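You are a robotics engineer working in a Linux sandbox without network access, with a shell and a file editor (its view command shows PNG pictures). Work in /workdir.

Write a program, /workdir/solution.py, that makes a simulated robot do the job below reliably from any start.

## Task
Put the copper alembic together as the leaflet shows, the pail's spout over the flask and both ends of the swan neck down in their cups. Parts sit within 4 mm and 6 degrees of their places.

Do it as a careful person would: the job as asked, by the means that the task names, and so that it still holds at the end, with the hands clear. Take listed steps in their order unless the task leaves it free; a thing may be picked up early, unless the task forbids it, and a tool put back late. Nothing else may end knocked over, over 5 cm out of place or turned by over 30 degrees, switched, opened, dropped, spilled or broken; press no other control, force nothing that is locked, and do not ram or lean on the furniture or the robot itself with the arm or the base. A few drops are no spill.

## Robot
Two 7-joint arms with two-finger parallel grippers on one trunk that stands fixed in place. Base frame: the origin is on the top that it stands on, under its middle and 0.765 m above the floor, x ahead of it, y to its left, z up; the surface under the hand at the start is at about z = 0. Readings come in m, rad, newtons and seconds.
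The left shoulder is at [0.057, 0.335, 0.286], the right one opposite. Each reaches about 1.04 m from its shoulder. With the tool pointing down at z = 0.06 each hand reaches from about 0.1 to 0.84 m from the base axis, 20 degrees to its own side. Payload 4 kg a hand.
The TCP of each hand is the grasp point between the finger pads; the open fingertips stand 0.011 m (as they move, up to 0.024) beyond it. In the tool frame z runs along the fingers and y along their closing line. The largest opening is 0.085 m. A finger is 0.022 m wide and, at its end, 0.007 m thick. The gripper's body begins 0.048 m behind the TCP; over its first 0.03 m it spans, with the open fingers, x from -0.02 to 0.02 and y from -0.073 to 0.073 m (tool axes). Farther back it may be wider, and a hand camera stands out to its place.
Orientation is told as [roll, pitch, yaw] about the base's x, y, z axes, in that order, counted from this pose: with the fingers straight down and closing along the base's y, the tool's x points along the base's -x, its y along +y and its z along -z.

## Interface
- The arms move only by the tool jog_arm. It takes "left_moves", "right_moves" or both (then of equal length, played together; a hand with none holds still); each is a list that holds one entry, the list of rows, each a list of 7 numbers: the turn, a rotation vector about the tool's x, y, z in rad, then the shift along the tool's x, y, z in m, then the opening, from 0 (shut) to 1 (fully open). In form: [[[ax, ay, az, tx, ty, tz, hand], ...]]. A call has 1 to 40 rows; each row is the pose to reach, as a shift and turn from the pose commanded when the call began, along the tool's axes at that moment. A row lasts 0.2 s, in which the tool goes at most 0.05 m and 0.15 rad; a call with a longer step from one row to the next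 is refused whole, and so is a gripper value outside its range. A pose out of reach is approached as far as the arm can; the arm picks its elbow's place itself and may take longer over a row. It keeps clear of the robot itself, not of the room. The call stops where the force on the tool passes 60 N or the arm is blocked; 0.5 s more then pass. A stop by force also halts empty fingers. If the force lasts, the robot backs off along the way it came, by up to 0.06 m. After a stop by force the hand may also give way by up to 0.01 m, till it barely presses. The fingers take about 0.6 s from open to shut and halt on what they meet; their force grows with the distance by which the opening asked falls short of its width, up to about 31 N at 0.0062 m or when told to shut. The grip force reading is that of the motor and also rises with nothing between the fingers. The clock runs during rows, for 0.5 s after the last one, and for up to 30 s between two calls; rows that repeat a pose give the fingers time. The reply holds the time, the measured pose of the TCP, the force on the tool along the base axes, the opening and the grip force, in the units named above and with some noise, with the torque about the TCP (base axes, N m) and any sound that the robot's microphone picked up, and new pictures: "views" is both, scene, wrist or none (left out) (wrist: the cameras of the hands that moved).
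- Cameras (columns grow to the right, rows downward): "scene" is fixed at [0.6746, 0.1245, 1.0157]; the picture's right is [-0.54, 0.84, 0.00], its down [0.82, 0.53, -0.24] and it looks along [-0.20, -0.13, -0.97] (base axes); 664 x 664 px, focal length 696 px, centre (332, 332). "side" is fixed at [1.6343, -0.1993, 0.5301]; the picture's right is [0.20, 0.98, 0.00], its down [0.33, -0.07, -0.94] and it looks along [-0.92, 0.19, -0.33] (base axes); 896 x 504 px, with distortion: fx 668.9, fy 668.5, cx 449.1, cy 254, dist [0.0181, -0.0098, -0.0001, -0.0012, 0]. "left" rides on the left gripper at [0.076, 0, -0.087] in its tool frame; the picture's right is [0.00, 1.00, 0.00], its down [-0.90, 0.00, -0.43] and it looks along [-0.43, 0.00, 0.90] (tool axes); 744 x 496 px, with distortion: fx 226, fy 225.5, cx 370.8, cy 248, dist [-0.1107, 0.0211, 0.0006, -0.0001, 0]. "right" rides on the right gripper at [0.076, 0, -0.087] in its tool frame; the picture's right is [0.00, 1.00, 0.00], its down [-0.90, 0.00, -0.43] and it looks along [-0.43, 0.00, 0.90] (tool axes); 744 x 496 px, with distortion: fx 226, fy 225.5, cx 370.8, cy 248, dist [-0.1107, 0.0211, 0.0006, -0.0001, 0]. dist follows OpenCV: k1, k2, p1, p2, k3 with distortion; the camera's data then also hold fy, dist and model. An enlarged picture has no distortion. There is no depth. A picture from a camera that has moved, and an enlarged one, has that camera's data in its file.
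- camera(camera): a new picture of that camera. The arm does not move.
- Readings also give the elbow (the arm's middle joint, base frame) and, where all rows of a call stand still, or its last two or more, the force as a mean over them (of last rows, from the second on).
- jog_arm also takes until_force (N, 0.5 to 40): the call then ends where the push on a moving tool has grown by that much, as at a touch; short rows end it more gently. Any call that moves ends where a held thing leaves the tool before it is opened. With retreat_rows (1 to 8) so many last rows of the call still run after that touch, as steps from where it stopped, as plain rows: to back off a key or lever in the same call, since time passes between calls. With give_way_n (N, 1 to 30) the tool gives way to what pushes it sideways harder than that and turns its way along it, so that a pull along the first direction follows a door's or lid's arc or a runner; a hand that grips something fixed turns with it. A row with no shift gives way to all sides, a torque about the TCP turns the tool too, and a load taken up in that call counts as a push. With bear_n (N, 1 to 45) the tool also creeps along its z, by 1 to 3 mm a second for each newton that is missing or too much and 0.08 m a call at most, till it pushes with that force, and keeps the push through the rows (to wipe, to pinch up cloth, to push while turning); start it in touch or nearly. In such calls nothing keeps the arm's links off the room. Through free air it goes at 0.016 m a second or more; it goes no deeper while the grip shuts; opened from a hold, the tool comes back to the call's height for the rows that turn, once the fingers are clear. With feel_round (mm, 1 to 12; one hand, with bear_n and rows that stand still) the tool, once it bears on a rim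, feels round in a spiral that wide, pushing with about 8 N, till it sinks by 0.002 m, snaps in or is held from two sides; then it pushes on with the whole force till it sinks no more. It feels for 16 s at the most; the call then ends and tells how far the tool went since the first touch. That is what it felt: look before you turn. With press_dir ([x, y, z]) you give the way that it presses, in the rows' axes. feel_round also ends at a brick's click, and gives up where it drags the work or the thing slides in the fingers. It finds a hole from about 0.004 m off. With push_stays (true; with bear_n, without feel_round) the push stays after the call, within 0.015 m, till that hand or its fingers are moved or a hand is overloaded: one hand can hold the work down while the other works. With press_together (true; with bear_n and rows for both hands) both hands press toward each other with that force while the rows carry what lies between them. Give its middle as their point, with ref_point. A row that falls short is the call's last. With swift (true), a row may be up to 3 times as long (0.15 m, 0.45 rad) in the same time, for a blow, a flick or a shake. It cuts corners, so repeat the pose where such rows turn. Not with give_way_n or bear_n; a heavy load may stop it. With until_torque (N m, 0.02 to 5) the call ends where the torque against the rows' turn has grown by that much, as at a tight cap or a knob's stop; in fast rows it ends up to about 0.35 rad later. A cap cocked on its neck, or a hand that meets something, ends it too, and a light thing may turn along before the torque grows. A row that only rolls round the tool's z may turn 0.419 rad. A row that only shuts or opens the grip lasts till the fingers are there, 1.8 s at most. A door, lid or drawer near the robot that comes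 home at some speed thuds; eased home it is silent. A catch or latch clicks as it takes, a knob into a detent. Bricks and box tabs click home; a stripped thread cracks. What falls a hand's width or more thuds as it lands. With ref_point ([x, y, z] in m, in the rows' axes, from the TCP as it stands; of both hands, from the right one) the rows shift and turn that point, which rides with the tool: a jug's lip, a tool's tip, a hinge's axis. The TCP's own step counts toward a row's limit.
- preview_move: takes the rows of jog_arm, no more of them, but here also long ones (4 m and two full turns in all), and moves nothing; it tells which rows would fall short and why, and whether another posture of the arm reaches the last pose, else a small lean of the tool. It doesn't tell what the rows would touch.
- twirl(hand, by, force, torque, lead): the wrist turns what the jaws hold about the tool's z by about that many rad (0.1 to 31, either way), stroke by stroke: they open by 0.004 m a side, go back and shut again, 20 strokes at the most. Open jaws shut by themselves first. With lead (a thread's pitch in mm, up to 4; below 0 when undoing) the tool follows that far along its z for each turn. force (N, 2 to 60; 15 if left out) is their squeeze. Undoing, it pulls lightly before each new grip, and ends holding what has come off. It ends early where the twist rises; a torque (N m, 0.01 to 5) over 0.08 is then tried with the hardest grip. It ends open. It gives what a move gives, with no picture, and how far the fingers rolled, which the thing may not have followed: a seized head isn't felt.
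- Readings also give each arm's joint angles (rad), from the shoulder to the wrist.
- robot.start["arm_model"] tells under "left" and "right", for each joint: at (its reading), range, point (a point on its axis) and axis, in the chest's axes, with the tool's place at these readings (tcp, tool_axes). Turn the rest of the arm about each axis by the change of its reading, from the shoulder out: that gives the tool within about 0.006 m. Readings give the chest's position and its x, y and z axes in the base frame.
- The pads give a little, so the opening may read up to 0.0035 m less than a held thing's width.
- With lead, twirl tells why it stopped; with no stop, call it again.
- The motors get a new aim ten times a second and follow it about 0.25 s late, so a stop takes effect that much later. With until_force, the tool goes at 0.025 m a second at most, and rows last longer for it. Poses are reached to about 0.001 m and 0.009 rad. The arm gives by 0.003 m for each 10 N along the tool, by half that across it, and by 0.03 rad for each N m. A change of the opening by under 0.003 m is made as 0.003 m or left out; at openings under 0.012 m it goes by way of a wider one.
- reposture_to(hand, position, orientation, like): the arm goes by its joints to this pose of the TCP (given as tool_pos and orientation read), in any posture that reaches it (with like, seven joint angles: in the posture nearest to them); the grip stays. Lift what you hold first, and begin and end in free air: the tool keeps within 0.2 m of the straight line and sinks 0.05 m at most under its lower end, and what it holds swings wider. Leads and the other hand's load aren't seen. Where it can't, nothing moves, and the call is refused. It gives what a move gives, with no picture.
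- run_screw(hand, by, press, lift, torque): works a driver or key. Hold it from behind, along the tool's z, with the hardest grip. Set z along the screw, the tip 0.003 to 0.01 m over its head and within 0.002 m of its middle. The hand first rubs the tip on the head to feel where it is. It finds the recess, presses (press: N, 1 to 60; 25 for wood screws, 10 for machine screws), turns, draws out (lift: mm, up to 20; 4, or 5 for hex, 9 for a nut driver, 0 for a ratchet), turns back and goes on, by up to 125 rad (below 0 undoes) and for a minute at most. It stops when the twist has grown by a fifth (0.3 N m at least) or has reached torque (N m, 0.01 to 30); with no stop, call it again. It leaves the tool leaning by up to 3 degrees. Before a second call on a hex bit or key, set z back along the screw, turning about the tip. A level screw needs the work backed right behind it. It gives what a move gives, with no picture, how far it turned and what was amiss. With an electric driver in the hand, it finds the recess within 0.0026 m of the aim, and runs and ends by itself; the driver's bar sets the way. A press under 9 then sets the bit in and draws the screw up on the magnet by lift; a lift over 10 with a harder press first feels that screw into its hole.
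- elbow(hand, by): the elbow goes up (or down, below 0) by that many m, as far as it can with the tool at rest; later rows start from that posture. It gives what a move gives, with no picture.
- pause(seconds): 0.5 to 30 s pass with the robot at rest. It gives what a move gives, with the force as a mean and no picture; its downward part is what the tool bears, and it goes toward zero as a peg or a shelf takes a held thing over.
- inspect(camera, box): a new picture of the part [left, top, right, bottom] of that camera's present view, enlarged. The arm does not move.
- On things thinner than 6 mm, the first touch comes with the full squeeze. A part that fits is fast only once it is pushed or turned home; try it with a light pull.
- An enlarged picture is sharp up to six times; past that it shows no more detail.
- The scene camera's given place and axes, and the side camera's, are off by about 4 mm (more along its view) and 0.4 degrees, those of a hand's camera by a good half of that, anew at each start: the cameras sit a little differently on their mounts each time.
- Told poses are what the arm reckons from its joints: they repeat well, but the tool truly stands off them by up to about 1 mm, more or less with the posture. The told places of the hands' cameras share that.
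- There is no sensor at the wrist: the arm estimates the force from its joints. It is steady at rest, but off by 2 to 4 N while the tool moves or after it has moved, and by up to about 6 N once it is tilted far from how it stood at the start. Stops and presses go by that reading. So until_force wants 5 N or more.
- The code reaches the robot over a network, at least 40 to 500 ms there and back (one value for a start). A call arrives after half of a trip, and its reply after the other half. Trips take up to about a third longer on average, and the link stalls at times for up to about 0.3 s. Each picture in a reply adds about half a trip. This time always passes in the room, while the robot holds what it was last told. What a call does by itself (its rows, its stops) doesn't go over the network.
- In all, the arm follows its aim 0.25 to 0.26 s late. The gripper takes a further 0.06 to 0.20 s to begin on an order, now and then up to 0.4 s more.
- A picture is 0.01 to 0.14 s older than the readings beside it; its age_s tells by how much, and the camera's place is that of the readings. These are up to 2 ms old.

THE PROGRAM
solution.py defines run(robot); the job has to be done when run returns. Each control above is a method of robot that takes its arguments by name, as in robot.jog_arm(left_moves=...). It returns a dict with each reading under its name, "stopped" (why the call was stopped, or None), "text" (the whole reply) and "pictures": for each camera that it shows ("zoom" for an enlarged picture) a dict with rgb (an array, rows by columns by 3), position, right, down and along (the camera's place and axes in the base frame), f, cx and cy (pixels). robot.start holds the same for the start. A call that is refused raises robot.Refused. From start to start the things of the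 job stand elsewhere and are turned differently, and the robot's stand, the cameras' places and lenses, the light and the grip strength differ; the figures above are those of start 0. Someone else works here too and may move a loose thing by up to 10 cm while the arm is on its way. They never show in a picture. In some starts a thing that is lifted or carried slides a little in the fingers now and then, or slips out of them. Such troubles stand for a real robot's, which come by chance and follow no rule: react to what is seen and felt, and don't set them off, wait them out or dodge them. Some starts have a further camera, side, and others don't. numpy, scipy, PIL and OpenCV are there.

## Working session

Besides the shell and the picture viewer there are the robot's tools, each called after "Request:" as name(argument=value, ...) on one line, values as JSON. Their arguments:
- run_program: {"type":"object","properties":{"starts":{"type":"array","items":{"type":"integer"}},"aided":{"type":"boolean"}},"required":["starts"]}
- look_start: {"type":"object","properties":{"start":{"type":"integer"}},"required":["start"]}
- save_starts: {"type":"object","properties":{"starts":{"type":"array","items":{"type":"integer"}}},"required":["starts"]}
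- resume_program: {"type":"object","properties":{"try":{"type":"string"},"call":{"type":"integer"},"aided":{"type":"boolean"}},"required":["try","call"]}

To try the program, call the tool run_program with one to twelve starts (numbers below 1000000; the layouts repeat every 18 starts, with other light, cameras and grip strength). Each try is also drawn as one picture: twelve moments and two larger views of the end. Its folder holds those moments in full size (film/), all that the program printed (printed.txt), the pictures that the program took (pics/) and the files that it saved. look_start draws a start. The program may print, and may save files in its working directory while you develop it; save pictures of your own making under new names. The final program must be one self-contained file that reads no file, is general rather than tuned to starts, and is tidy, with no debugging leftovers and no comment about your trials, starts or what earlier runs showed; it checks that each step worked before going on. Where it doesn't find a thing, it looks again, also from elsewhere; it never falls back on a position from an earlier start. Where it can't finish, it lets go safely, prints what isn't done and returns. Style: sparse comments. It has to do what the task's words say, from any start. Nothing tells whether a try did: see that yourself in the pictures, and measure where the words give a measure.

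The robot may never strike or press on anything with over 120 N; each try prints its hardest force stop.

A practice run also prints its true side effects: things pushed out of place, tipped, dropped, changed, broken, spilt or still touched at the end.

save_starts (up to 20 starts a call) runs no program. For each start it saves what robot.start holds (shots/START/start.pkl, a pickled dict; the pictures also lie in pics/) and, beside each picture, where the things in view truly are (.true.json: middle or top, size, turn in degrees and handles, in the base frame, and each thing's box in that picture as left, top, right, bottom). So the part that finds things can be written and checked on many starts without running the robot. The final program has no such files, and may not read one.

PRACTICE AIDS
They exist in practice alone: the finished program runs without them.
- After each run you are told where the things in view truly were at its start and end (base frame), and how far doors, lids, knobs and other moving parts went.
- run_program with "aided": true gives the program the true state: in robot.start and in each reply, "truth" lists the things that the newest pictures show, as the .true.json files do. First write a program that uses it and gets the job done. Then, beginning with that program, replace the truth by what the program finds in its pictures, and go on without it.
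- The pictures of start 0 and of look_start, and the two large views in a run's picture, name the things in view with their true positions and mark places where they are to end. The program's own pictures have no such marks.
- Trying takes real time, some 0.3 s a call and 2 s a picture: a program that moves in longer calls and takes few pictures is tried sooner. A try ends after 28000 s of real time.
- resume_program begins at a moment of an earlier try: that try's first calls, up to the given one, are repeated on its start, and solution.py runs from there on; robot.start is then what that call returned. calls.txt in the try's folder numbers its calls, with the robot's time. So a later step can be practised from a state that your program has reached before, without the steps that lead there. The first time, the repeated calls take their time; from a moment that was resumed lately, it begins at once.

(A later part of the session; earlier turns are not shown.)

```bash
cd /workdir && cat src/50_room.py src/60_find.py
```

```text
# ---------------------------------------------------------------- room to move

class Room:
    """What stands on the table, as heights within growing distances of each spot."""
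    CORNER, CELL, CELLS = np.array([-0.1, -0.8]), 2 * MM, np.array([620, 800])
    RINGS = np.array([0, 2, 4, 6, 10, 14, 20, 28, 38, 50, 66, 90]) * MM
    LINK = 0.05
    BUNCH = [0.17, 0.26, 0.45, 0.52], [0.09, 0.16, 0.15, 0.0]

    def __init__(self, things, flowers):
        self.flowers = flowers
        layer = np.zeros(self.CELLS, np.float32)
        for name, pose in things.items():
            points = pose.out(skin(name, 1.8 * MM))
            np.maximum.at(layer, self.cells(points), points[:, 2])
        layers = []
        for growth in np.rint(np.diff(self.RINGS) / self.CELL).astype(int):
            layer = cv2.dilate(layer, cv2.getStructuringElement(cv2.MORPH_ELLIPSE, (2 * growth + 1,) * 2))
            layers.append(layer)
        self.heights = np.dstack(layers)

    def cells(self, points):
        return tuple(np.clip((points[:, :2] - self.CORNER) / self.CELL, 0, self.CELLS - 1).astype(int).T)

    def clearance(self, points):
        over = np.maximum(points[:, 2:] - self.heights[self.cells(points)], 0)
        return np.hypot(self.RINGS[:-1] + MM, over).min(1)

    def taken(self, points):
        """The share of a thing's ground that others stand on."""
        return np.mean(self.heights[(*self.cells(points), 0)] > points[:, 2].min() + 7 * MM)

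    def sunk(self, points):
        """The share of a thing that would lie inside others."""
        return np.mean(self.heights[(*self.cells(points), 0)] > points[:, 2] + 7 * MM)

    def off_flowers(self, points):
        if self.flowers is None:
            return np.ones(len(points))
        aside = np.linalg.norm(points[:, :2] - self.flowers, axis=1) - np.interp(points[:, 2], *self.BUNCH)
        return np.maximum(aside, points[:, 2] - self.BUNCH[0][-1])

    def strain(self, arm, pose, body):
        """How hard a pose is on the arm and how little room it leaves around the points that ride on the tool."""
        posture = arm.posture(pose)
        if posture is None:
            return np.inf
        points, (joints, links) = pose.out(body), posture
        wanted = 4 * MM + 0.1 * np.linalg.norm(body, axis=1)
        room = np.r_[np.minimum(self.clearance(points) / wanted, self.off_flowers(points) / 0.03),
                     (np.minimum(self.clearance(links), self.off_flowers(links)) - self.LINK) / 0.03]
        if room.min() < 0.2:
            return np.inf
        lack = np.maximum(1 - room, 0) ** 2
        return 4 * lack.max() + 0.3 * lack.sum() + 0.04 * joints[6] ** 2 + 0.03 / joints[3] ** 2

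    def lift(self, points, margin):
        """How far the points have to rise to keep the margin."""
        layer = np.searchsorted(self.RINGS[1:], margin - 1e-6)
        return max(0.0, (self.heights[(*self.cells(points), layer)] + margin - points[:, 2]).max())

    def way(self, arm, start, goal, body, lowest=0.0):
        """Legs of poses to the goal: straight up, across like a string drawn over all that is there, and down."""
        length, angle = apart(start, goal)
        shares = np.linspace(0, 1, int(max(length / 0.012, angle / 0.06)) + 3)
        aside = unit(np.cross(UP, goal.p - start.p)) * np.sin(np.pi * shares)[:, None]
        line = arm.line(start, goal, shares)
        for margin, gap, height in dict.fromkeys([(0.02, 0.02, lowest), (0.02, 0.02, 0.0), (0.01, 0.0, 0.0)]):
            for bow in (0, 0.05, -0.05, 0.1, -0.1, 0.17, -0.17, 0.25, -0.25):
                poses = [pose.moved(bow * shift) for pose, shift in zip(line, aside)]
                lifts = taut([max(self.lift(pose.out(body), margin), height - pose.p[2],
                                  self.lift(pose.out(np.outer([-0.24, -0.28, -WRIST], UP)), margin + 0.046))
                              for pose in poses])
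                poses = [pose.moved(lift * UP) for pose, lift in zip(poses, lifts)]
                if all(self.passes(arm, pose, body, gap) for pose in poses[1:]):
                    return [start, poses[0]], poses, [poses[-1], goal]
        raise NoWay(f"the {arm.side} arm has no clear way")

    def passes(self, arm, pose, body, gap):
        posture = arm.posture(pose)
        return (posture is not None and self.off_flowers(pose.out(body)).min() > gap
                and min(self.off_flowers(posture[1]).min(), self.clearance(posture[1]).min()) > self.LINK + gap / 2)


def taut(heights):
    """The line of a string drawn over evenly spaced heights."""
    held = [0]
    while held[-1] < len(heights) - 1:
        ahead = np.array(heights[held[-1] + 1:]) - heights[held[-1]]
        held.append(held[-1] + 1 + int(np.argmax(ahead / np.arange(1, len(ahead) + 1))))
    return np.interp(np.arange(len(heights)), held, np.array(heights)[held])


# ---------------------------------------------------------------- searching the table

AREA = (0.1, -0.45), (1.02, 0.6)


def plane(low, high, cell, height=0.0):
    return np.dstack(np.meshgrid(*(np.arange(a, b, cell) for a, b in zip(low, high)), [height], indexing="ij"))


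class Relief:
    """The edges in several pictures, laid into level planes. They agree at the height of the rim that made them."""

    def __init__(self, views, low, high, cell):
        self.views, self.cell = views, cell
        self.grid = plane(low, high, cell)
        self.layers = {}

    def layer(self, level):
        """The direction of the edges, as complex numbers of twice their angle."""
        if level not in self.layers:
            total, count = np.zeros((*self.grid.shape[:2], 2), np.float32), 0.7
            for view in self.views:
                spots = self.grid + 2 * level * self.cell * UP
                coarse = view.shows(view.project(spots[::8, ::8]), -30)
                if not coarse.any():
                    continue
                part = tuple(slice(max(8 * at.min() - 8, 0), 8 * at.max() + 8) for at in np.nonzero(coarse))
                pixels = view.project(spots[part])
                colours = view.sample(pixels, 0.4 * self.cell * view.focal[0] / view.camera.p[2])
                dx, dy = (cv2.Scharr(colours, -1, *order, scale=1 / 32) for order in ((0, 1), (1, 0)))
                xx, yy, xy = (np.einsum("ijk,ijk->ij", a, b) for a, b in ((dx, dx), (dy, dy), (dx, dy)))
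                shown = np.zeros(total.shape[:2], np.float32)
                shown[part] = view.shows(pixels)
                total[part] += np.dstack([yy - xx, -2 * xy]) * (shown[part] / (xx + yy + 120))[..., None]
                count = count + shown
            self.layers[level] = (total / np.atleast_3d(count)).astype(np.float32)
        return self.layers[level]

    def candidates(self, pieces, stances, count):
        """The likeliest places of a thing, each in the best of the stances, with their scores."""
        size = np.array(self.grid.shape[:2])
        best, choice = np.full(size, -1.0, np.float32), np.zeros(size, int)
        edges = rims(pieces, stances[0].R)
        for index, stance in enumerate(stances):
            points, tangents = edges @ stances[0].R @ stance.R.T
            cells = np.rint((points + stance.p) / self.cell / [1, 1, 2]).astype(int)
            score = np.zeros(size, np.float32)
            for (*shift, level), way in zip(cells, tangents @ [1, 1j, 0]):
                here = tuple(slice(max(-s, 0), n - max(s, 0)) for s, n in zip(shift, size))
                there = tuple(slice(max(s, 0), n + min(s, 0)) for s, n in zip(shift, size))
                score[here] += cv2.transform(self.layer(level)[there], np.array([[(way ** 2).real, (way ** 2).imag]]))
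            score /= len(points)
            choice[score > best] = index
            best = np.maximum(best, score)
        peaks = np.argwhere(best == ndimage.maximum_filter(best, 13))
        peaks = peaks[np.argsort(-best[tuple(peaks.T)])[:count]]
        return [(float(best[i, j]), stances[choice[i, j]].moved(self.grid[i, j])) for i, j in peaks]

    def guesses(self, name, floors, count):
        """The likeliest poses of a part that may stand, lean or lie on floors of these heights."""
        found = []
        for lean in np.radians(range(-105, 106, 15) if name == "neck" else range(0, 181, 15)):
            swing = size_of(name) * (1 if name == "neck" else np.sin(lean))
            angles = np.linspace(0, 2 * np.pi, int(2 * np.pi * swing / (9 * MM)) + 1, False)
            poses = stances(name, turn([lean, 0, 0]), angles)
            for floor in floors:
                found += self.candidates(body_of(name), [pose.moved(floor * UP) for pose in poses], count)
        return [pose for _, pose in sorted(found, key=lambda guess: -guess[0])]


def rims(pieces, R, count=120):
    """Level edges of a thing that show from above and around it, with their tangents."""
    found = []
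    for angle in np.radians([45, 135, 225, 315]):
        eye = (0.18 * bearing(angle) + 0.42 * UP) @ R
        points, tangents = (np.vstack(x) for x in zip(*(piece.edges(eye, 3 * MM) for piece in pieces)))
        keep = np.abs(tangents @ R[2]) < 0.7
        keep[keep] = ~hidden(points[keep], eye, [(pieces, Pose())])
        found.append(np.stack([points, tangents])[:, keep] @ R.T)
    found = np.hstack(found)
    return found[:, np.random.default_rng(0).permutation(found.shape[1])[:count]]


def find_flowers(views):
    """Where the leaves in the pictures agree, or None."""
    grid = plane((0.2, -0.8), (1.1, 0.8), 0.01)
    score = np.ones((6, *grid.shape[:2]))
    for view in views:
        red, green, blue = cv2.split(cv2.GaussianBlur(view.rgb.astype(np.float32), (0, 0), 1))
        leaves = cv2.GaussianBlur(np.float32((green > 1.06 * red + 2) & (green > 0.95 * blue)), (0, 0), 4)
        score *= [cv2.remap(leaves, np.float32(view.project(grid + z * UP)), None, cv2.INTER_LINEAR)
                  for z in np.linspace(0.2, 0.3, 6)]
    score = ndimage.gaussian_filter(score.mean(0), 3)
    weight = np.maximum(score - score.max() / 2, 0)
    return np.tensordot(weight, grid, 2)[:2] / weight.sum() if score.max() > 0.03 else None


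def newcomers(earlier, views, known):
    """Places with edges that earlier pictures from the same poses lack, apart from the known things; the largest first."""
    grid = plane(*AREA, 3 * MM, 0.02)
    total, count = np.zeros(grid.shape[:2]), 0.7
    for old, new in ((old, new) for old in earlier for new in views if apart(old.camera, new.camera)[0] < 0.01):
        was, now = (np.linalg.norm(cv2.morphologyEx(view.sample(view.project(grid)), cv2.MORPH_GRADIENT, None), axis=2)
                    for view in (old, new))
        free = np.ones(new.size[::-1], np.uint8)
        for name, pose in known.items():
            cv2.fillConvexPoly(free, cv2.convexHull(np.int32(new.project(pose.out(skin(name, 8 * MM))))), 0)
        free = cv2.remap(free, np.float32(new.project(grid)), None, cv2.INTER_NEAREST) * old.shows(old.project(grid))
        free = cv2.erode(free, None, iterations=2)
        total, count = total + free * np.clip((now - cv2.dilate(was, None) - 10) / 30, 0, 1), count + free
    score = np.maximum(ndimage.gaussian_filter(total / count, 5) - 0.05, 0)
    patches, number = ndimage.label(score)
    weights = sorted((score * (patches == patch + 1) for patch in range(number)), key=np.sum, reverse=True)
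    return [np.tensordot(weight, grid, 2) / weight.sum() for weight in weights if weight.sum() > 2]


def likeness(views, name, pose):
    """From 0 to 1, how well the colour at a place suits the thing."""
    points = skin(name, 5 * MM)
    points = pose.out(points[np.random.default_rng(0).permutation(len(points))[:150]])
    colours = np.vstack([view.rgb[tuple(pixels[view.shows(pixels)].astype(int).T[::-1])]
                         for view, pixels in ((view, view.project(points)) for view in views)])
    red, green, blue = np.median(np.log(colours + 20.0), 0)
    return np.exp(-np.sum((np.subtract((red - green, blue - green, green), TINTS[name]) / [0.3, 0.25, 0.8]) ** 2))


class Lead:
    """A place where a thing may stand."""

    def __init__(self, name, pose, score, views):
        self.name, self.pose, self.score = name, pose, score
        self.points = pose.out(skin(name, 8 * MM))
        self.views = [view for view in views if view.shows(view.project(self.points[::5])).mean() > 0.5]
        self.tint = likeness(self.views, name, pose) if self.views else 0.0

    @cached_property
    def merit(self):
        """Fits the thing in each picture by itself, and weighs the evidence."""
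        pieces, start = body_of(self.name), self.pose
        size = max(1.0, np.ptp(self.points, axis=0).max() / 0.1)
        freedom = [2 * MM * size] * 2 + [0, 0, 0, 0.05 * (size > 1)]
        fits = [refine([view], pieces, slide(view, pieces, start, 6 * MM * size), freedom, (2 * size, size, 1))
                for view in self.views]
        weights = np.array([fit.seen for fit in fits]) + 1e-6
        evidence = np.array([fit.evidence for fit in fits])
        mean = np.average([np.r_[fit.pose.p, turn_of(fit.pose.R @ start.R.T)] for fit in fits], 0,
                          weights * np.maximum(evidence, 0.01) ** 4)
        self.pose = Pose(mean[:3], turn(mean[3:]) @ start.R)
        return (self.score + np.average(evidence, 0, weights)) * self.tint ** 0.25
```

```bash
cd /workdir && cat src/70_table.py
```

```text
# ---------------------------------------------------------------- what is on the table, and how to handle it

FURNITURE = "stand", "tray", "second_tray", "leaflet"
TILTS = np.radians([0, 10, 20, 30, 40, 50, -10, -20, -30])
HEADINGS = np.radians(range(0, 360, 15))


@dataclass
class Plan:
    name: str
    arm: Arm
    width: float        # of the part between the pads
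    held: Pose          # the part in the tool's frame
    away: Pose          # where the tool is clear of the part, in that frame
    stance: Pose        # how the part is turned at its new place
    spot: Pose = None   # that place, unless it is the seat

    @property
    def load(self):
        return self.held.out(skin(self.name, 6 * MM))

    @property
    def pinch(self):
        """The point of the part between the pads."""
        return self.held.into((fingertip(self.width) - 7 * MM) * UP)

    @property
    def result(self):
        """How the part comes to rest on its spot."""
        place = self.spot @ self.stance
        return Pose(self.spot.p, leaning(place.R, 0)) if place.lean < rocking(self.name) + 0.1 else place

    def tool(self, pose, above=0.0):
        """Where the TCP is with the part at that pose, or so high over it."""
        return (pose @ self.held.inv()).moved(above * UP)


def standing_grasps(name, pose):
    """Ways to take a part at its grip: the pose of the TCP, the shift that leads away from it, and the width."""
    part = PARTS[name]
    rise = max(height_of(name) - (part.grip - 40) * MM, 0.06) * pose.R[:, 2]
    for heading in (0, np.pi) if name == "neck" else HEADINGS - pose.yaw:
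        for tilt in TILTS:
            tips = max(part.grip - 7, part.floor + 7 * abs(np.sin(tilt)) + 4 * (1 - np.cos(tilt)))
            R = attitude(heading, tilt)
            tcp = (tips + 6 * np.cos(tilt)) * MM * UP - R[:, 2] * (fingertip(part.width * MM) - 6 * MM)
            yield pose @ Pose(tcp, R), rise, part.width * MM


def pinches(name, pose):
    """Where the pads can close on a fallen part, and along which line: across it, or from end to end."""
    axis, points = pose.R[:, 2], skin(name, 3 * MM)
    level = unit(np.cross(UP, axis))
    for width, aside, height in np.array(PARTS[name].holds) * MM:
        for roll in (0, 0.3, -0.3):
            yield pose.out([aside, 0, height]), turn(roll * axis) @ level, width
    if height_of(name) < OPEN - 9 * MM:
        rim = min(points[np.abs(points[:, 2] - end) < MM, 1].max() for end in (0, height_of(name)))
        yield pose.out(middle_of(name)) + (rim - 3 * MM) * np.cross(axis, level), axis, height_of(name)


def fallen_grasps(name, pose, room):
    """The same for a part that lies; the fingertips keep just off the ground."""
    points = pose.out(skin(name, 3 * MM))
    for middle, closing, width in pinches(name, pose):
        upward = unit(UP - closing[2] * closing)
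        hand = fingers(width + 2 * MM)
        corners = np.array([(x, y * (width / 2 + gap), fingertip(width))
                            for x in (0.011, -0.011) for y in (1, -1) for gap in (3 * MM, 13 * MM)])
        for y in (closing, -closing):
            for tilt in np.radians(range(-45, 70, 5)):
                z = -turn(tilt * y) @ upward
                tool = Pose(middle - (fingertip(width) - 9 * MM) * z, np.stack([np.cross(y, z), y, z], 1))
                tool = tool.moved(room.lift(tool.out(corners), 2 * MM) * upward)
                overlap = np.max((middle - tool.out(corners)) @ upward)
                if overlap > 2.5 * MM and not any(block.contains(tool.into(points)).any() for block in hand):
                    yield tool, -0.065 * z, width


def leaning(R, lean):
    """The attitude after a turn about a level axis that leaves this lean."""
    return turn(unit(np.cross(UP, R[:, 2])) * (lean - Pose(R=R).lean)) @ R


def rocking(name):
    """A lean from which a part safely rocks back onto its foot."""
    return np.arcsin(24 * MM / height_of(name))


class Table:
    """The poses of the things by name, and how far the parts have got."""

    def __init__(self, things=(), flowers=None):
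        self.things, self.flowers = dict(things), flowers
        self.placed, self.seated = set(), set()   # let go on their seats; seen to sit right
        self.unsure = {}                          # placed but not seen since, in the stand's frame

    def ghosts(self):
        return {name: self.things["stand"] @ pose for name, pose in self.unsure.items() if "stand" in self.things}

    def room(self, *without):
        return Room({name: pose for name, pose in (self.ghosts() | self.things).items() if name not in without}, self.flowers)

    def screens(self, *without):
        return [(SHAPES[name], pose) for name, pose in self.things.items() if name not in without]

    def trays(self):
        return [pose for name, pose in self.things.items() if SHAPES[name] is TRAY]

    def floor(self, point):
        return 8 * MM * any(np.all(np.abs(tray.into(point)[:2]) < [0.12, 0.15]) for tray in self.trays())

    def distance(self, name, other):
        return np.linalg.norm((self.things[name].p - self.things[other].p)[:2])

    def covered(self, name):
        later = list(PARTS)[list(PARTS).index(name) + 1:]
        over = [self.things[other].out(skin(other, 8 * MM)) for other in later if other in self.placed]
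        return any(np.linalg.norm((points - self.things[name].p)[:, :2], axis=1).min() < 0.012 for points in over)

    def seat(self, name):
        """Where the part belongs, given where the things under it were last seen."""
        part = PARTS[name]
        seat = Pose(self.things[part.base].p).spun(self.things["stand"].yaw) @ Pose(np.array(part.seat) * MM)
        if name == "neck":
            first, second = self.things["helmet"].p, self.things["coil"].p
            seat = Pose([*(first + second)[:2] / 2, seat.p[2]]).spun(np.arctan2(*(second - first)[1::-1]))
        return seat

    def leads(self, name, relief):
        if name in FURNITURE or name == "neck":
            stances = [Pose(12 * MM * UP * (name == "neck")).spun(angle) for angle in np.radians(range(0, 360, 2))]
        else:
            stances = [Pose(), Pose(8 * MM * UP)]
        leads = []
        for score, pose in relief.candidates(body_of(name), stances, 50):
            if len(stances) == 2:
                pose.p[2] = self.floor(pose.p)
            leads.append(Lead(name, pose, score, relief.views))
        return sorted((lead for lead in leads if lead.views), key=lambda lead: -lead.score * lead.tint ** 0.5)

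    def fit(self, name, middle, views):
        """The best fit of a part to close pictures of a place, however it stands or lies there."""
        part, room = PARTS[name], self.room(name, "rack")
        pivot, reach = middle_of(name), size_of(name) + 0.03

        def possible(pose):
            points = pose.out(skin(name, 5 * MM))
            lowest = points[points[:, 2].argmin()]
            return (np.linalg.norm((pose.out(pivot) - middle)[:2]) < 0.6 * reach and room.sunk(points) < 0.15
                    and lowest[2] > self.floor(lowest) - 5 * MM and room.lift(points, 6 * MM) > 0)

        def judged(pieces, start, windows):
            pose = refine(views, pieces, start, FREE, windows, pivot).pose
            singles = [refine([view], pieces, pose, [MM] * 3 + [0] * 3, (1.5, 1, 0.6)) for view in views]
            seen = np.array([single.seen for single in singles])
            return Fit(pose, possible(pose) * (seen @ [single.evidence for single in singles]) / max(seen.sum(), 2))

        guesses = Relief(views, middle[:2] - reach, middle[:2] + reach, 2 * MM).guesses(name, (0, 8 * MM, 18 * MM), 4)
        starts = [self.things.get(name, Pose(middle * [1, 1, 0]))] + [pose for pose in guesses if possible(pose)][:14]
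        fit = max((judged(body_of(name), start, (5, 3, 2, 1)) for start in starts), key=lambda fit: fit.evidence)
        if part.mark and name != "neck":
            fit.pose = swivel(views, part.mark, SHAPES[name], fit.pose, np.radians(np.arange(0, 360 / part.ways, 4)))
        return judged(SHAPES[name], fit.pose, (3, 2, 1, 0.6))

    def search(self, names, relief, bar):
        """Places the things one by one, the surest first, as long as their merit passes the bar."""
        leads = {name: self.leads(name, relief) for name in names}
        while leads:
            room = self.room("rack")
            for view in relief.views:
                view.screens[1:] = self.screens()
            free = ([lead for lead in row if room.taken(lead.points) < 0.15][:3] for row in leads.values())
            best = max(sum(free, []), key=lambda lead: lead.merit, default=None)
            if best is None or best.merit < bar:
                return
            self.things[best.name] = best.pose
            self.unsure.pop(best.name, None)
            del leads[best.name]

    def plan(self, arms, name, stances, spot=None):
        """The arm, grip and stance that leave most room, both where the part is and where it goes, or None."""
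        pose, room = self.things[name], self.room(name)
        place, rise = (spot, 0.03) if spot else (self.seat(name), PARTS[name].depth * MM + 0.06)

        def cost(arm, tool, opening, away, rise):
            if tool.R[2, 2] > -0.2 or not (arm.posture(tool @ away) and arm.posture(tool.moved(rise * UP))):
                return np.inf
            tilt = np.arcsin(tool.R[2, 0])
            return room.strain(arm, tool, hand_points(min(opening, OPEN))) + 0.5 * tilt ** 2 - 0.15 * min(tilt, 0)

        def passable(plan, tool, there):
            try:
                room.way(plan.arm, plan.arm.rest, tool @ plan.away, hand_points(OPEN))
                room.way(plan.arm, tool, there.moved(rise * UP), np.vstack([hand_points(plan.width), plan.load]))
                room.way(plan.arm, there @ plan.away, plan.arm.rest, hand_points(OPEN))
                return True
            except NoWay:
                return False

        grasps = fallen_grasps(name, pose, room) if pose.lean > FALLEN else standing_grasps(name, pose)
        picks = [(cost(arm, tool, width + 12 * MM, Pose(away @ tool.R), 0.07) - 0.5 * arm.sign * pose.p[1], tool,
                  Plan(name, arm, width, tool.inv() @ pose, Pose(away @ tool.R), Pose(), spot))
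                 for tool, away, width in grasps for arm in arms]
        best, least = None, np.inf
        for first, tool, plan in sorted(picks, key=lambda pick: pick[0]):
            for stance in stances if first < least else ():
                there = plan.tool(place @ stance)
                total = first + 0.05 * apart(tool, there)[1]
                if total < least:
                    total += cost(plan.arm, there, plan.width + 7 * MM, plan.away, rise)
                if total < least and (pose.lean < FALLEN or passable(plan, tool, there)):
                    best, least = replace(plan, stance=stance), total
        return best

    def free_spots(self, name):
        """Level places in and between the trays where the part can stand, the roomiest first."""
        room, points = self.room(name), skin(name, 8 * MM)
        corners = np.vstack([tray.out([(x, y, 0) for x in (-0.08, 0.08) for y in (-0.11, 0.11)]) for tray in self.trays()])
        hull = cv2.convexHull(np.float32(corners[:, :2]))
        others = np.array([pose.p for other, pose in self.things.items() if other in PARTS and other != name])
        spots = []
        for x in np.arange(corners[:, 0].min(), corners[:, 0].max(), 0.02):
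            for y in np.arange(corners[:, 1].min(), corners[:, 1].max(), 0.02):
                spot = np.array([x, y, self.floor([x, y, 0])])
                if cv2.pointPolygonTest(hull, (x, y), False) > 0 and room.lift(points + spot, 0.02) < 0.021:
                    spots.append(spot)
        spots.sort(key=lambda spot: -np.linalg.norm((others - spot)[:, :2], axis=1).min())
        kept = []
        for spot in spots:
            if all(np.linalg.norm(spot - other.p) > 0.05 for other in kept):
                kept.append(Pose(spot))
        return kept[:8]

    def shifts(self, arms, name):
        """Plans that stand the part on a free spot. A fallen one may be let go leaning a little, to rock upright."""
        pose = self.things[name]
        for lean in np.linspace(0, rocking(name), 3 if pose.lean > FALLEN else 1):
            for spot in self.free_spots(name):
                yield self.plan(arms, name, stances(name, leaning(pose.R, lean), HEADINGS), spot)

    def turns(self, arms, name):
        """Plans that lay a fallen part down elsewhere, turned another way; on its side if it stands on its head."""
        pose, room, points = self.things[name], self.room(name), skin(name, 8 * MM)
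        for spot in self.free_spots(name):
            for stance in stances(name, pose.R if pose.lean < 2.8 else leaning(pose.R, np.pi / 2), HEADINGS[::3]):
                if room.lift((spot @ stance).out(points), 0.01) < 0.012:
                    yield self.plan(arms, name, [stance], spot)

    def advance(self, arms, name):
        """The plan that seats a part, or first stands it up; None if there is no room for that."""
        if name != "neck" and self.things[name].lean > FALLEN:
            return next(filter(None, self.shifts(arms, name)), None)
        return self.plan(arms, name, [Pose().spun(angle) for angle in np.linspace(0, 2 * np.pi, PARTS[name].ways, False)])

    def detour(self, arms, name):
        """A move of a neighbour, or of the part itself, after which the part can advance."""
        loose = [other for other in PARTS if other in self.things and other not in (*self.placed, name, "neck")]
        options = [self.shifts(arms, other) for other in sorted(loose, key=lambda other: self.distance(name, other))[:3]]
        if self.things[name].lean > FALLEN:
            options.insert(0, self.turns(arms, name))
        elif name != "neck":
            options.append(self.shifts(arms, name))
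        for plans in options:
            for plan in filter(None, plans):
                if Table({**self.things, plan.name: plan.result}, self.flowers).advance(arms, name):
                    return plan
        raise Trouble(f"there is no room to handle the {name}")
```

```bash
cd /workdir && cat src/80_job.py
```

```text
# ---------------------------------------------------------------- the job

LEVEL = np.array([3 * MM, 3 * MM, 0, 0, 0, 0])
TURNING = LEVEL + [0, 0, 0, 0, 0, 0.05]
FREE = np.array([5 * MM] * 3 + [0.15] * 3)
CIRCLE = np.array([bearing(angle) for angle in HEADINGS])
SWEEP = np.array([(0.34, 0.31, 0), (0.44, 0.16, 0), (0.56, 0.06, 0), (0.68, -0.02, 0), (0.77, -0.14, 0)])
SLANTS = (0, 0), (0.9, 0.12), (-0.9, 0.12)
MERITS = 1.0, 0.85, 0.75   # what a find needs after one, two and three sweeps
PRESENT = 0.65             # the evidence that it takes to believe a close look
RECOGNISED = 0.55          # and three together
OVER_PARTS = 0.145         # an empty hand travels this high, in case a part has been moved
HOVER = 24 * MM            # a part waits this high over the rim of its socket
TRIES = 5


def around(name, pose, margin):
    points = pose.out(skin(name, 8 * MM))
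    return (points[:, None] + margin * np.vstack([np.eye(3)[:2], -np.eye(3)[:2]])).reshape(-1, 3)


class Job:
    def __init__(self, robot):
        self.robot = robot
        self.arms = [Arm(robot, side) for side in ("left", "right")]
        self.table = Table()
        self.carried = self.home = self.first_views = None

    # ---- moving

    def travel(self, arm, goal, load=None):
        """Goes there over all that is known, once the other arm is out of the way."""
        room = self.table.room()
        for other in self.arms:
            if other is not arm and max(apart(other.aim, other.rest)) > 0.03:
                other.follow(room.way(other, other.aim, other.rest, hand_points(other.width), OVER_PARTS), 0.03)
        hand = hand_points(max(arm.width, arm.opening))
        if load is None:
            arm.follow(room.way(arm, arm.aim, goal, hand, OVER_PARTS), 0.03)
        else:
            arm.follow(room.way(arm, arm.aim, goal, np.vstack([hand, load])), 0.022)

    def look(self, spot, height, swing=0.0, back=0.0):
        """Brings a hand's camera about that high over the spot and that far short of it; gives the arm."""
        room, body = self.table.room(), hand_points(OPEN)
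        options = [(abs(short - back) + 0.04 * abs(veer) + higher + 0.03 * (apart(arm.aim, arm.rest)[0] < 0.03)
                    - 0.15 * arm.sign * spot[1], arm, short, swing + veer, height + higher)
                   for arm in self.arms for short in np.arange(0, 0.5, 0.04) for veer in (0, 0.5, -0.5, 1, -1)
                   for higher in (0, 0.04, 0.08, 0.14)]
        for _, arm, short, veer, high in sorted(options, key=lambda option: option[0]):
            heading = np.arctan2(*(spot - arm.shoulder)[1::-1]) + veer
            R = attitude(heading, 0.18 + np.arctan2(short, high))
            tool = Pose(spot - short * bearing(heading) + high * UP - R @ arm.lens.p, R)
            if room.passes(arm, tool, body, 0.05) and room.lift(tool.out(body), 0.028) == 0:
                try:
                    self.travel(arm, tool)
                    return arm
                except NoWay:
                    pass
        raise Trouble("no hand can get a view")

    # ---- finding

    def sweep(self, number):
        """Takes a camera over the table, from another side each time; gives the arm and the spot under it."""
        number %= len(SLANTS)
        for spot in SWEEP[::(-1) ** number]:
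            yield self.look(spot, 0.42, *SLANTS[number]), spot

    def find_furniture(self, first):
        table, views, wanted = self.table, [], FURNITURE
        left, right = self.arms
        for arm, tool in ((right, Pose((0.34, -0.25, 0.42), attitude(0, 0.55))),
                          (left, Pose((0.42, 0.04, 0.42), attitude(-1.0, 0.85)))):
            self.travel(arm, tool)
            views.append(arm.overview())
        table.flowers = find_flowers(views)
        for number, bar in enumerate(MERITS, first):
            views += [arm.overview() for arm, _ in self.sweep(number)]
            table.things = {name: pose for name, pose in table.things.items() if name not in (*wanted, *PARTS)}
            table.search(wanted, Relief(views, *AREA, 5 * MM), bar)
            wanted = [name for name in wanted if name not in table.things]
            if not wanted:
                break
        if "stand" in wanted:
            raise Trouble("the stand is not to be seen")
        self.look_down("stand", 0.2)

    def find_parts(self, first):
        """Finds all parts that are not on the stand; for what it misses it looks again from elsewhere."""
        table, views = self.table, []

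        def missing():
            return [name for name in PARTS if name not in table.things]

        table.things = {name: pose for name, pose in table.things.items() if name not in PARTS or name in table.placed}
        for number, bar in enumerate(MERITS, first):
            if not missing():
                break
            latest = [arm.view(spot + 0.23 * CIRCLE) for arm, spot in self.sweep(number)]
            views, self.first_views = views + latest, self.first_views or latest
            table.search(missing(), Relief(views, *AREA, 2 * MM), bar)
            if "neck" in table.things:
                table.things.setdefault("rack", table.things["neck"])
            known = {name: pose for name, pose in table.things.items() if name in PARTS}
            for spot in newcomers(self.first_views, latest, known)[:len(missing()) + 2]:
                if missing():
                    self.study(missing(), spot)

    def study(self, names, spot):
        """Looks at a place from three sides and measures the one of the parts that is there; tells whether one is."""
        table, reach = self.table, max(map(size_of, names)) + 0.03
        views = [self.look(spot, 0.22, *slant).view(spot + reach * CIRCLE, table.screens(*names, "rack")) for slant in SLANTS]
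        name, fit = max(((name, table.fit(name, spot, views)) for name in names), key=lambda find: find[1].evidence)
        if fit.evidence > RECOGNISED:
            table.things[name] = fit.pose
            table.unsure.pop(name, None)
        return fit.evidence > RECOGNISED

    def look_down(self, name, height=0.16):
        """Looks straight down on a thing, to tell how it is turned."""
        table, pose = self.table, self.table.things[name]
        arm = self.look(pose.p + height_of(name) * UP, height)
        view = arm.view(around(name, pose, 0.04), table.screens(name))
        pieces = [piece for piece in body_of(name) if piece is not HELIX]
        fit = refine([view], pieces, slide(view, pieces, pose, 10 * MM), LEVEL if name in PARTS else TURNING)
        if name in PARTS:
            part = PARTS[name]
            pose = swivel([view], part.mark, SHAPES[name], fit.pose, np.radians(np.arange(0, 360 / part.ways, 2)))
            fit = refine([view], pieces + part.mark, pose, TURNING)
        self.believe(name, fit, 12 * MM)

    def examine(self, name, closely):
        """Takes the look that a part needs before its grip is chosen."""
        pose = self.table.things[name]
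        if closely or pose.lean > 0:
            if not self.study([name], pose.out(middle_of(name))):
                raise Trouble(f"the {name} is not where it was")
        elif PARTS[name].mark and name != "neck":
            self.look_down(name)

    def believe(self, name, fit, leeway):
        if fit.evidence < PRESENT or np.linalg.norm(fit.pose.p - self.table.things[name].p) > leeway:
            raise Trouble(f"the {name} is not where it was")
        self.table.things[name] = fit.pose

    def locate(self, name, arm, reach):
        """Measures a part that stands before the hand."""
        pose, pieces = self.table.things[name], SHAPES[name]
        if name == "neck" and max(apart(pose, self.table.things.get("rack", Pose())) / [8 * MM, 0.06]) < 1:
            pieces = pieces + SHAPES["rack"]
        view = arm.view(around(name, pose, reach), self.table.screens(name, "rack"))
        freedom = TURNING if PARTS[name].mark or pose.lean > 0.1 else LEVEL
        fit = refine([view], pieces, slide(view, pieces, pose, reach), freedom, pivot=middle_of(name))
        self.believe(name, fit, 7 * MM)

    def side_view(self, pose):
        """A picture of the neck from the camera that is most square to it, trued up on the parts around it."""
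        things, marks = self.table.things, ("helmet", "pail", "coil")
        arm = max(self.arms, key=lambda arm: abs(unit(pose.into((arm.pose @ arm.lens).p))[1]))
        view = arm.view(np.vstack([around(name, things[name], 0.01) for name in marks] + [around("neck", pose, 0.01)]))
        hands, shifts = [(fingers(arm.width), arm.pose) for arm in self.arms], []
        for name in marks:
            view.screens = hands + self.table.screens(name, "neck") + [(SHAPES["neck"], pose)]
            axes = view.axes(things[name].p)
            start = slide(view, body_of(name), things[name], 7 * MM, axes.T[:2])
            shifts.append(things[name].p - refine([view], body_of(name), start, LEVEL, axes=axes).pose.p)
        view.camera, view.screens = view.camera.moved(np.median(shifts, 0)), hands + self.table.screens("neck")
        return view

    def sight(self, name, pose, arm):
        if name == "neck" and abs(unit(pose.into((arm.pose @ arm.lens).p) - middle_of(name))[1]) < 0.5:
            return self.side_view(pose)
        return arm.view(around(name, pose, 0.01), self.table.screens(name))

    def in_hand(self, plan, view=None):
        """Checks that the part is still in the fingers and measures how it sits there now."""
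        self.check_grip(plan)
        name, tool = plan.name, plan.arm.pose
        pivot, pose = plan.pinch, tool @ plan.held
        view = view or self.sight(name, pose, plan.arm)

        def fit_from(pose):
            return refine([view], SHAPES[name], pose, [2 * MM, 0.3 * MM, 1.5 * MM, 0.005, 0.03, 0.005],
                          pivot=pivot, axes=tool.R)

        swung = (pose @ Pose(pivot, turn(angle * tool.R[:, 1] @ pose.R)) @ Pose(-pivot)
                 for angle in np.radians(range(-12, 13, 3)))
        fit, slid = fit_from(pose), max((fit_from(slide(view, SHAPES[name], start, 10 * MM, tool.R.T[[0, 2]]))
                                         for start in swung), key=lambda fit: fit.evidence)
        if slid.evidence > fit.evidence + 0.1:
            fit = slid
        if fit.evidence < 0.5:
            raise Trouble(f"the {name} has shifted in the hand")
        plan.held = tool.inv() @ fit.pose
        return fit

    def check_grip(self, plan):
        if abs(plan.arm.width - plan.width) > 5 * MM:
            raise Trouble(f"the {plan.name} is not in the hand")

    def sits(self, name, arm):
        """Whether a part is on its seat; None if it does not show there at all."""
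        table, pieces, pose = self.table, SHAPES[name], self.table.things[name]
        view = self.sight(name, pose, arm)
        fit = refine([view], pieces, slide(view, pieces, pose, 8 * MM, view.axes(pose.p).T[:2]), [3 * MM] * 3 + [0.03] * 3)
        # The empty rings of the burner and the flask look much like these.
        if fit.evidence < (0.95 if name in ("burner", "flask") and name not in table.seated else PRESENT):
            return None
        seat = Pose(table.seat(name).p).spun(fit.pose.yaw)
        miss = fit.pose.out(skin(name, 8 * MM)) - seat.out(skin(name, 8 * MM))
        right = bool(np.linalg.norm(miss[:, :2], axis=1).max() < 4.5 * MM and miss[:, 2].max() < 3.5 * MM)
        table.things[name] = seat if right else fit.pose
        return right

    def audit(self):
        """Looks from several sides at what lies topmost on the stand, and strikes off what is not on its seat."""
        table = self.table
        table.things.update(table.ghosts())
        table.placed.update(table.unsure)
        table.unsure.clear()
        for name in reversed(PARTS):
            if name in table.placed and not table.covered(name):
                verdicts = []
                for swing, _ in SLANTS:
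                    if True not in verdicts:
                        arm = self.look(table.things[name].p + height_of(name) * UP, 0.16, swing, 0.08)
                        verdicts.append(self.sits(name, arm))
                table.seated.discard(name)
                if True in verdicts and (name != "pail" or self.spout_over_flask()):
                    table.seated.add(name)
                elif set(verdicts) == {None}:
                    table.placed.remove(name)
                    table.unsure[name] = table.things["stand"].inv() @ table.things.pop(name)

    def spout_over_flask(self):
        self.look_down("pail")
        things = self.table.things
        return abs(wrap(things["pail"].yaw - np.arctan2(*(things["flask"].p - things["pail"].p)[1::-1]))) < 0.07

    # ---- handling

    def take(self, plan):
        name, arm, things = plan.name, plan.arm, self.table.things
        arm.opening = OPEN
        self.travel(arm, plan.tool(things[name]) @ plan.away)
        self.locate(name, arm, 15 * MM)
        arm.opening = min(plan.width + 12 * MM, OPEN)
        arm.go(plan.tool(things[name]) @ plan.away)
        if not arm.go(plan.tool(things[name]), step=0.012, until_force=9):
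            raise Trouble(f"the hand met something by the {name}")
        self.locate(name, arm, 6 * MM)
        if abs(arm.pose.into(plan.tool(things[name]).p)[1]) > 1.2 * MM:
            arm.go(plan.tool(things[name]))
        arm.grip(0)
        self.check_grip(plan)
        self.carried, self.home, pinch = plan, things.pop(name), plan.pinch
        self.table.placed.discard(name)
        plan.held = arm.pose.inv() @ self.home
        plan.held.p[1] -= plan.held.out(pinch)[1]

    def sockets(self, name):
        bases = {PARTS[name].base: PARTS[name].socket}
        return {**bases, "helmet": SHAPES["helmet"]} if name == "neck" else bases

    def lookout(self, plan, height):
        """A pose beside the seat from which the camera sees the socket past the part."""
        name, arm, table = plan.name, plan.arm, self.table
        room, body = table.room(), np.vstack([hand_points(arm.width), plan.load])
        over = plan.tool(table.seat(name) @ plan.stance, PARTS[name].depth * MM + height)

        def merit(tool):
            view = View(arm.whole, tool @ arm.lens, [(fingers(arm.width), tool), (SHAPES[name], tool @ plan.held)])
            sights = []
            for base, pieces in self.sockets(name).items():
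                points, _, seen = outline(view, pieces, table.things[base], 5 * MM)
                sights.append(seen and seen * unit(view.camera.p - table.things[base].out(points.mean(0)))[2])
            return min(sights) - np.linalg.norm(tool.p - over.p) - 0.3 * np.linalg.norm(tool.p - arm.aim.p)

        tools = [over.moved(aside * bearing(angle) + higher * UP) for angle in HEADINGS[::2]
                 for aside, higher in ((0.035, 0.0), (0.06, 0.0), (0.09, 0.0), (0.06, 0.04), (0.09, 0.04))]
        return max((tool for tool in tools if room.lift(tool.out(body), 0.014) == 0 and room.passes(arm, tool, body, 0.02)),
                   key=merit, default=over)

    def measure_sockets(self, plan, height):
        name, arm, things = plan.name, plan.arm, self.table.things
        self.travel(arm, self.lookout(plan, height), plan.load)
        sockets = self.sockets(name)
        points = [things[base].out(piece.skin(8 * MM)) for base in sockets for piece in sockets[base]]
        view = arm.view(np.vstack(points + [around(name, arm.pose @ plan.held, 8 * MM)]))
        self.in_hand(plan, None if name == "neck" else view)
        view.screens.append((SHAPES[name], arm.pose @ plan.held))
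        for base, pieces in sockets.items():
            self.believe(base, refine([view], pieces, slide(view, pieces, things[base], 7 * MM), LEVEL), 8 * MM)

    def lower(self, plan, place, depth, play):
        """Lets the part down into a place that deep; tells whether it got within the play of the bottom."""
        arm = plan.arm
        self.travel(arm, plan.tool(place, depth + HOVER), plan.load)
        arm.go(plan.tool(place, depth + play + 6 * MM))
        self.in_hand(plan)
        arm.go(plan.tool(place, depth + play + MM))
        for stir in (1.3 * MM, 0):
            arm.go(plan.tool(place, -0.7 * play), step=0.005, until_force=10)
            self.check_grip(plan)
            if arm.pose.p[2] > plan.tool(place, play).p[2]:
                self.in_hand(plan)
            short = arm.pose.p[2] - plan.tool(place).p[2]
            if short < play:
                return True
            if stir:
                arm.jog([plan.tool(place.moved(stir * way), short - 2 * MM) for way in CIRCLE[::2]])
        return False

    def release(self, plan, place):
        self.table.things[plan.name], self.carried = place, None
        plan.arm.withdraw(plan.arm.aim.R @ plan.away.p)

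    def put(self, plan):
        name, table = plan.name, self.table
        if not table.placed:   # the empty stand is loose, so it is first checked from above its dish
            self.measure_sockets(plan, 0.09)
        for _ in range(2):
            self.measure_sockets(plan, HOVER)
            place = table.seat(name) @ plan.stance
            if self.lower(plan, place, PARTS[name].depth * MM, 2.2 * MM):
                table.placed.add(name)
                self.release(plan, place)
                if not self.sits(name, plan.arm) or (name == "pail" and not self.spout_over_flask()):
                    raise Trouble(f"the {name} does not sit right")
                table.seated.add(name)
                return
            plan.arm.go(plan.tool(place, PARTS[name].depth * MM + HOVER))
        raise Trouble(f"the {name} does not go in")

    def set_down(self, plan):
        if not self.lower(plan, plan.spot @ plan.stance, 0, 5 * MM):
            raise Trouble(f"something is in the way of the {plan.name}")
        self.release(plan, plan.result)

    def mount(self, name, again):
        """Takes a part to its seat, after standing it up or making room for it if need be."""
        table = self.table
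        if name not in table.things:
            raise Trouble(f"the {name} is not to be seen")
        for move in range(5):
            self.examine(name, again or move > 0)
            plan = table.advance(self.arms, name) or table.detour(self.arms, name)
            if plan.name != name:
                self.examine(plan.name, False)
                plan = table.detour(self.arms, name)
            self.take(plan)
            if not plan.spot:
                return self.put(plan)
            self.set_down(plan)
        raise Trouble(f"the {name} cannot be brought to its seat")

    def free_hands(self):
        """Sets down what is still held where it came from, and draws the hands back."""
        plan, table = self.carried, self.table
        if plan:
            plan.arm.grip(0)
        if plan and plan.arm.width > 4 * MM:
            hanging = np.vstack([plan.load, plan.load - 0.02 * plan.arm.pose.R[2]])
            self.travel(plan.arm, plan.tool(self.home, 0.05), hanging)
            plan.arm.go(plan.tool(self.home, -1.5 * MM), step=0.005, until_force=8)
            self.release(plan, self.home)
        elif plan:
            self.carried = None
            if not plan.spot:
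                seat = table.seat(plan.name) @ plan.stance
                if np.linalg.norm((plan.tool(seat).p - plan.arm.pose.p)[:2]) < 0.02:
                    table.unsure[plan.name] = table.things["stand"].inv() @ seat
        for arm in self.arms:
            if arm.opening < OPEN:
                arm.withdraw(0.06 * UP)

    def assemble(self):
        """Works through the parts; after any trouble it frees its hands and takes stock again."""
        table, setbacks = self.table, []
        for arm in self.arms:
            arm.unwind()
            arm.calibrate()
        while len(table.seated) < len(PARTS) and setbacks.count(len(table.seated)) < TRIES and len(setbacks) < 3 * TRIES:
            try:
                self.free_hands()
                self.audit()
                first = max(setbacks.count(len(table.seated)) - 1, 0)
                if not table.placed:
                    self.find_furniture(first)
                    self.audit()
                self.find_parts(first)
                while len(table.seated) < len(PARTS):
                    self.mount(next(name for name in PARTS if name not in table.seated), len(table.seated) in setbacks)
            except (Trouble, self.robot.Refused) as trouble:
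                print(f"Setback: {trouble}.")
                setbacks.append(len(table.seated))

    def finish(self):
        try:
            self.free_hands()
            for arm in self.arms:
                self.travel(arm, arm.rest)
        except (Trouble, self.robot.Refused) as trouble:
            print(f"The arms stay where they are: {trouble}.")
        missing = [name for name in PARTS if name not in self.table.seated]
        print("Not in place: " + ", ".join(missing) + "." if missing else "The alembic is put together.")


def run(robot):
    job = Job(robot)
    job.assemble()
    job.finish()
```

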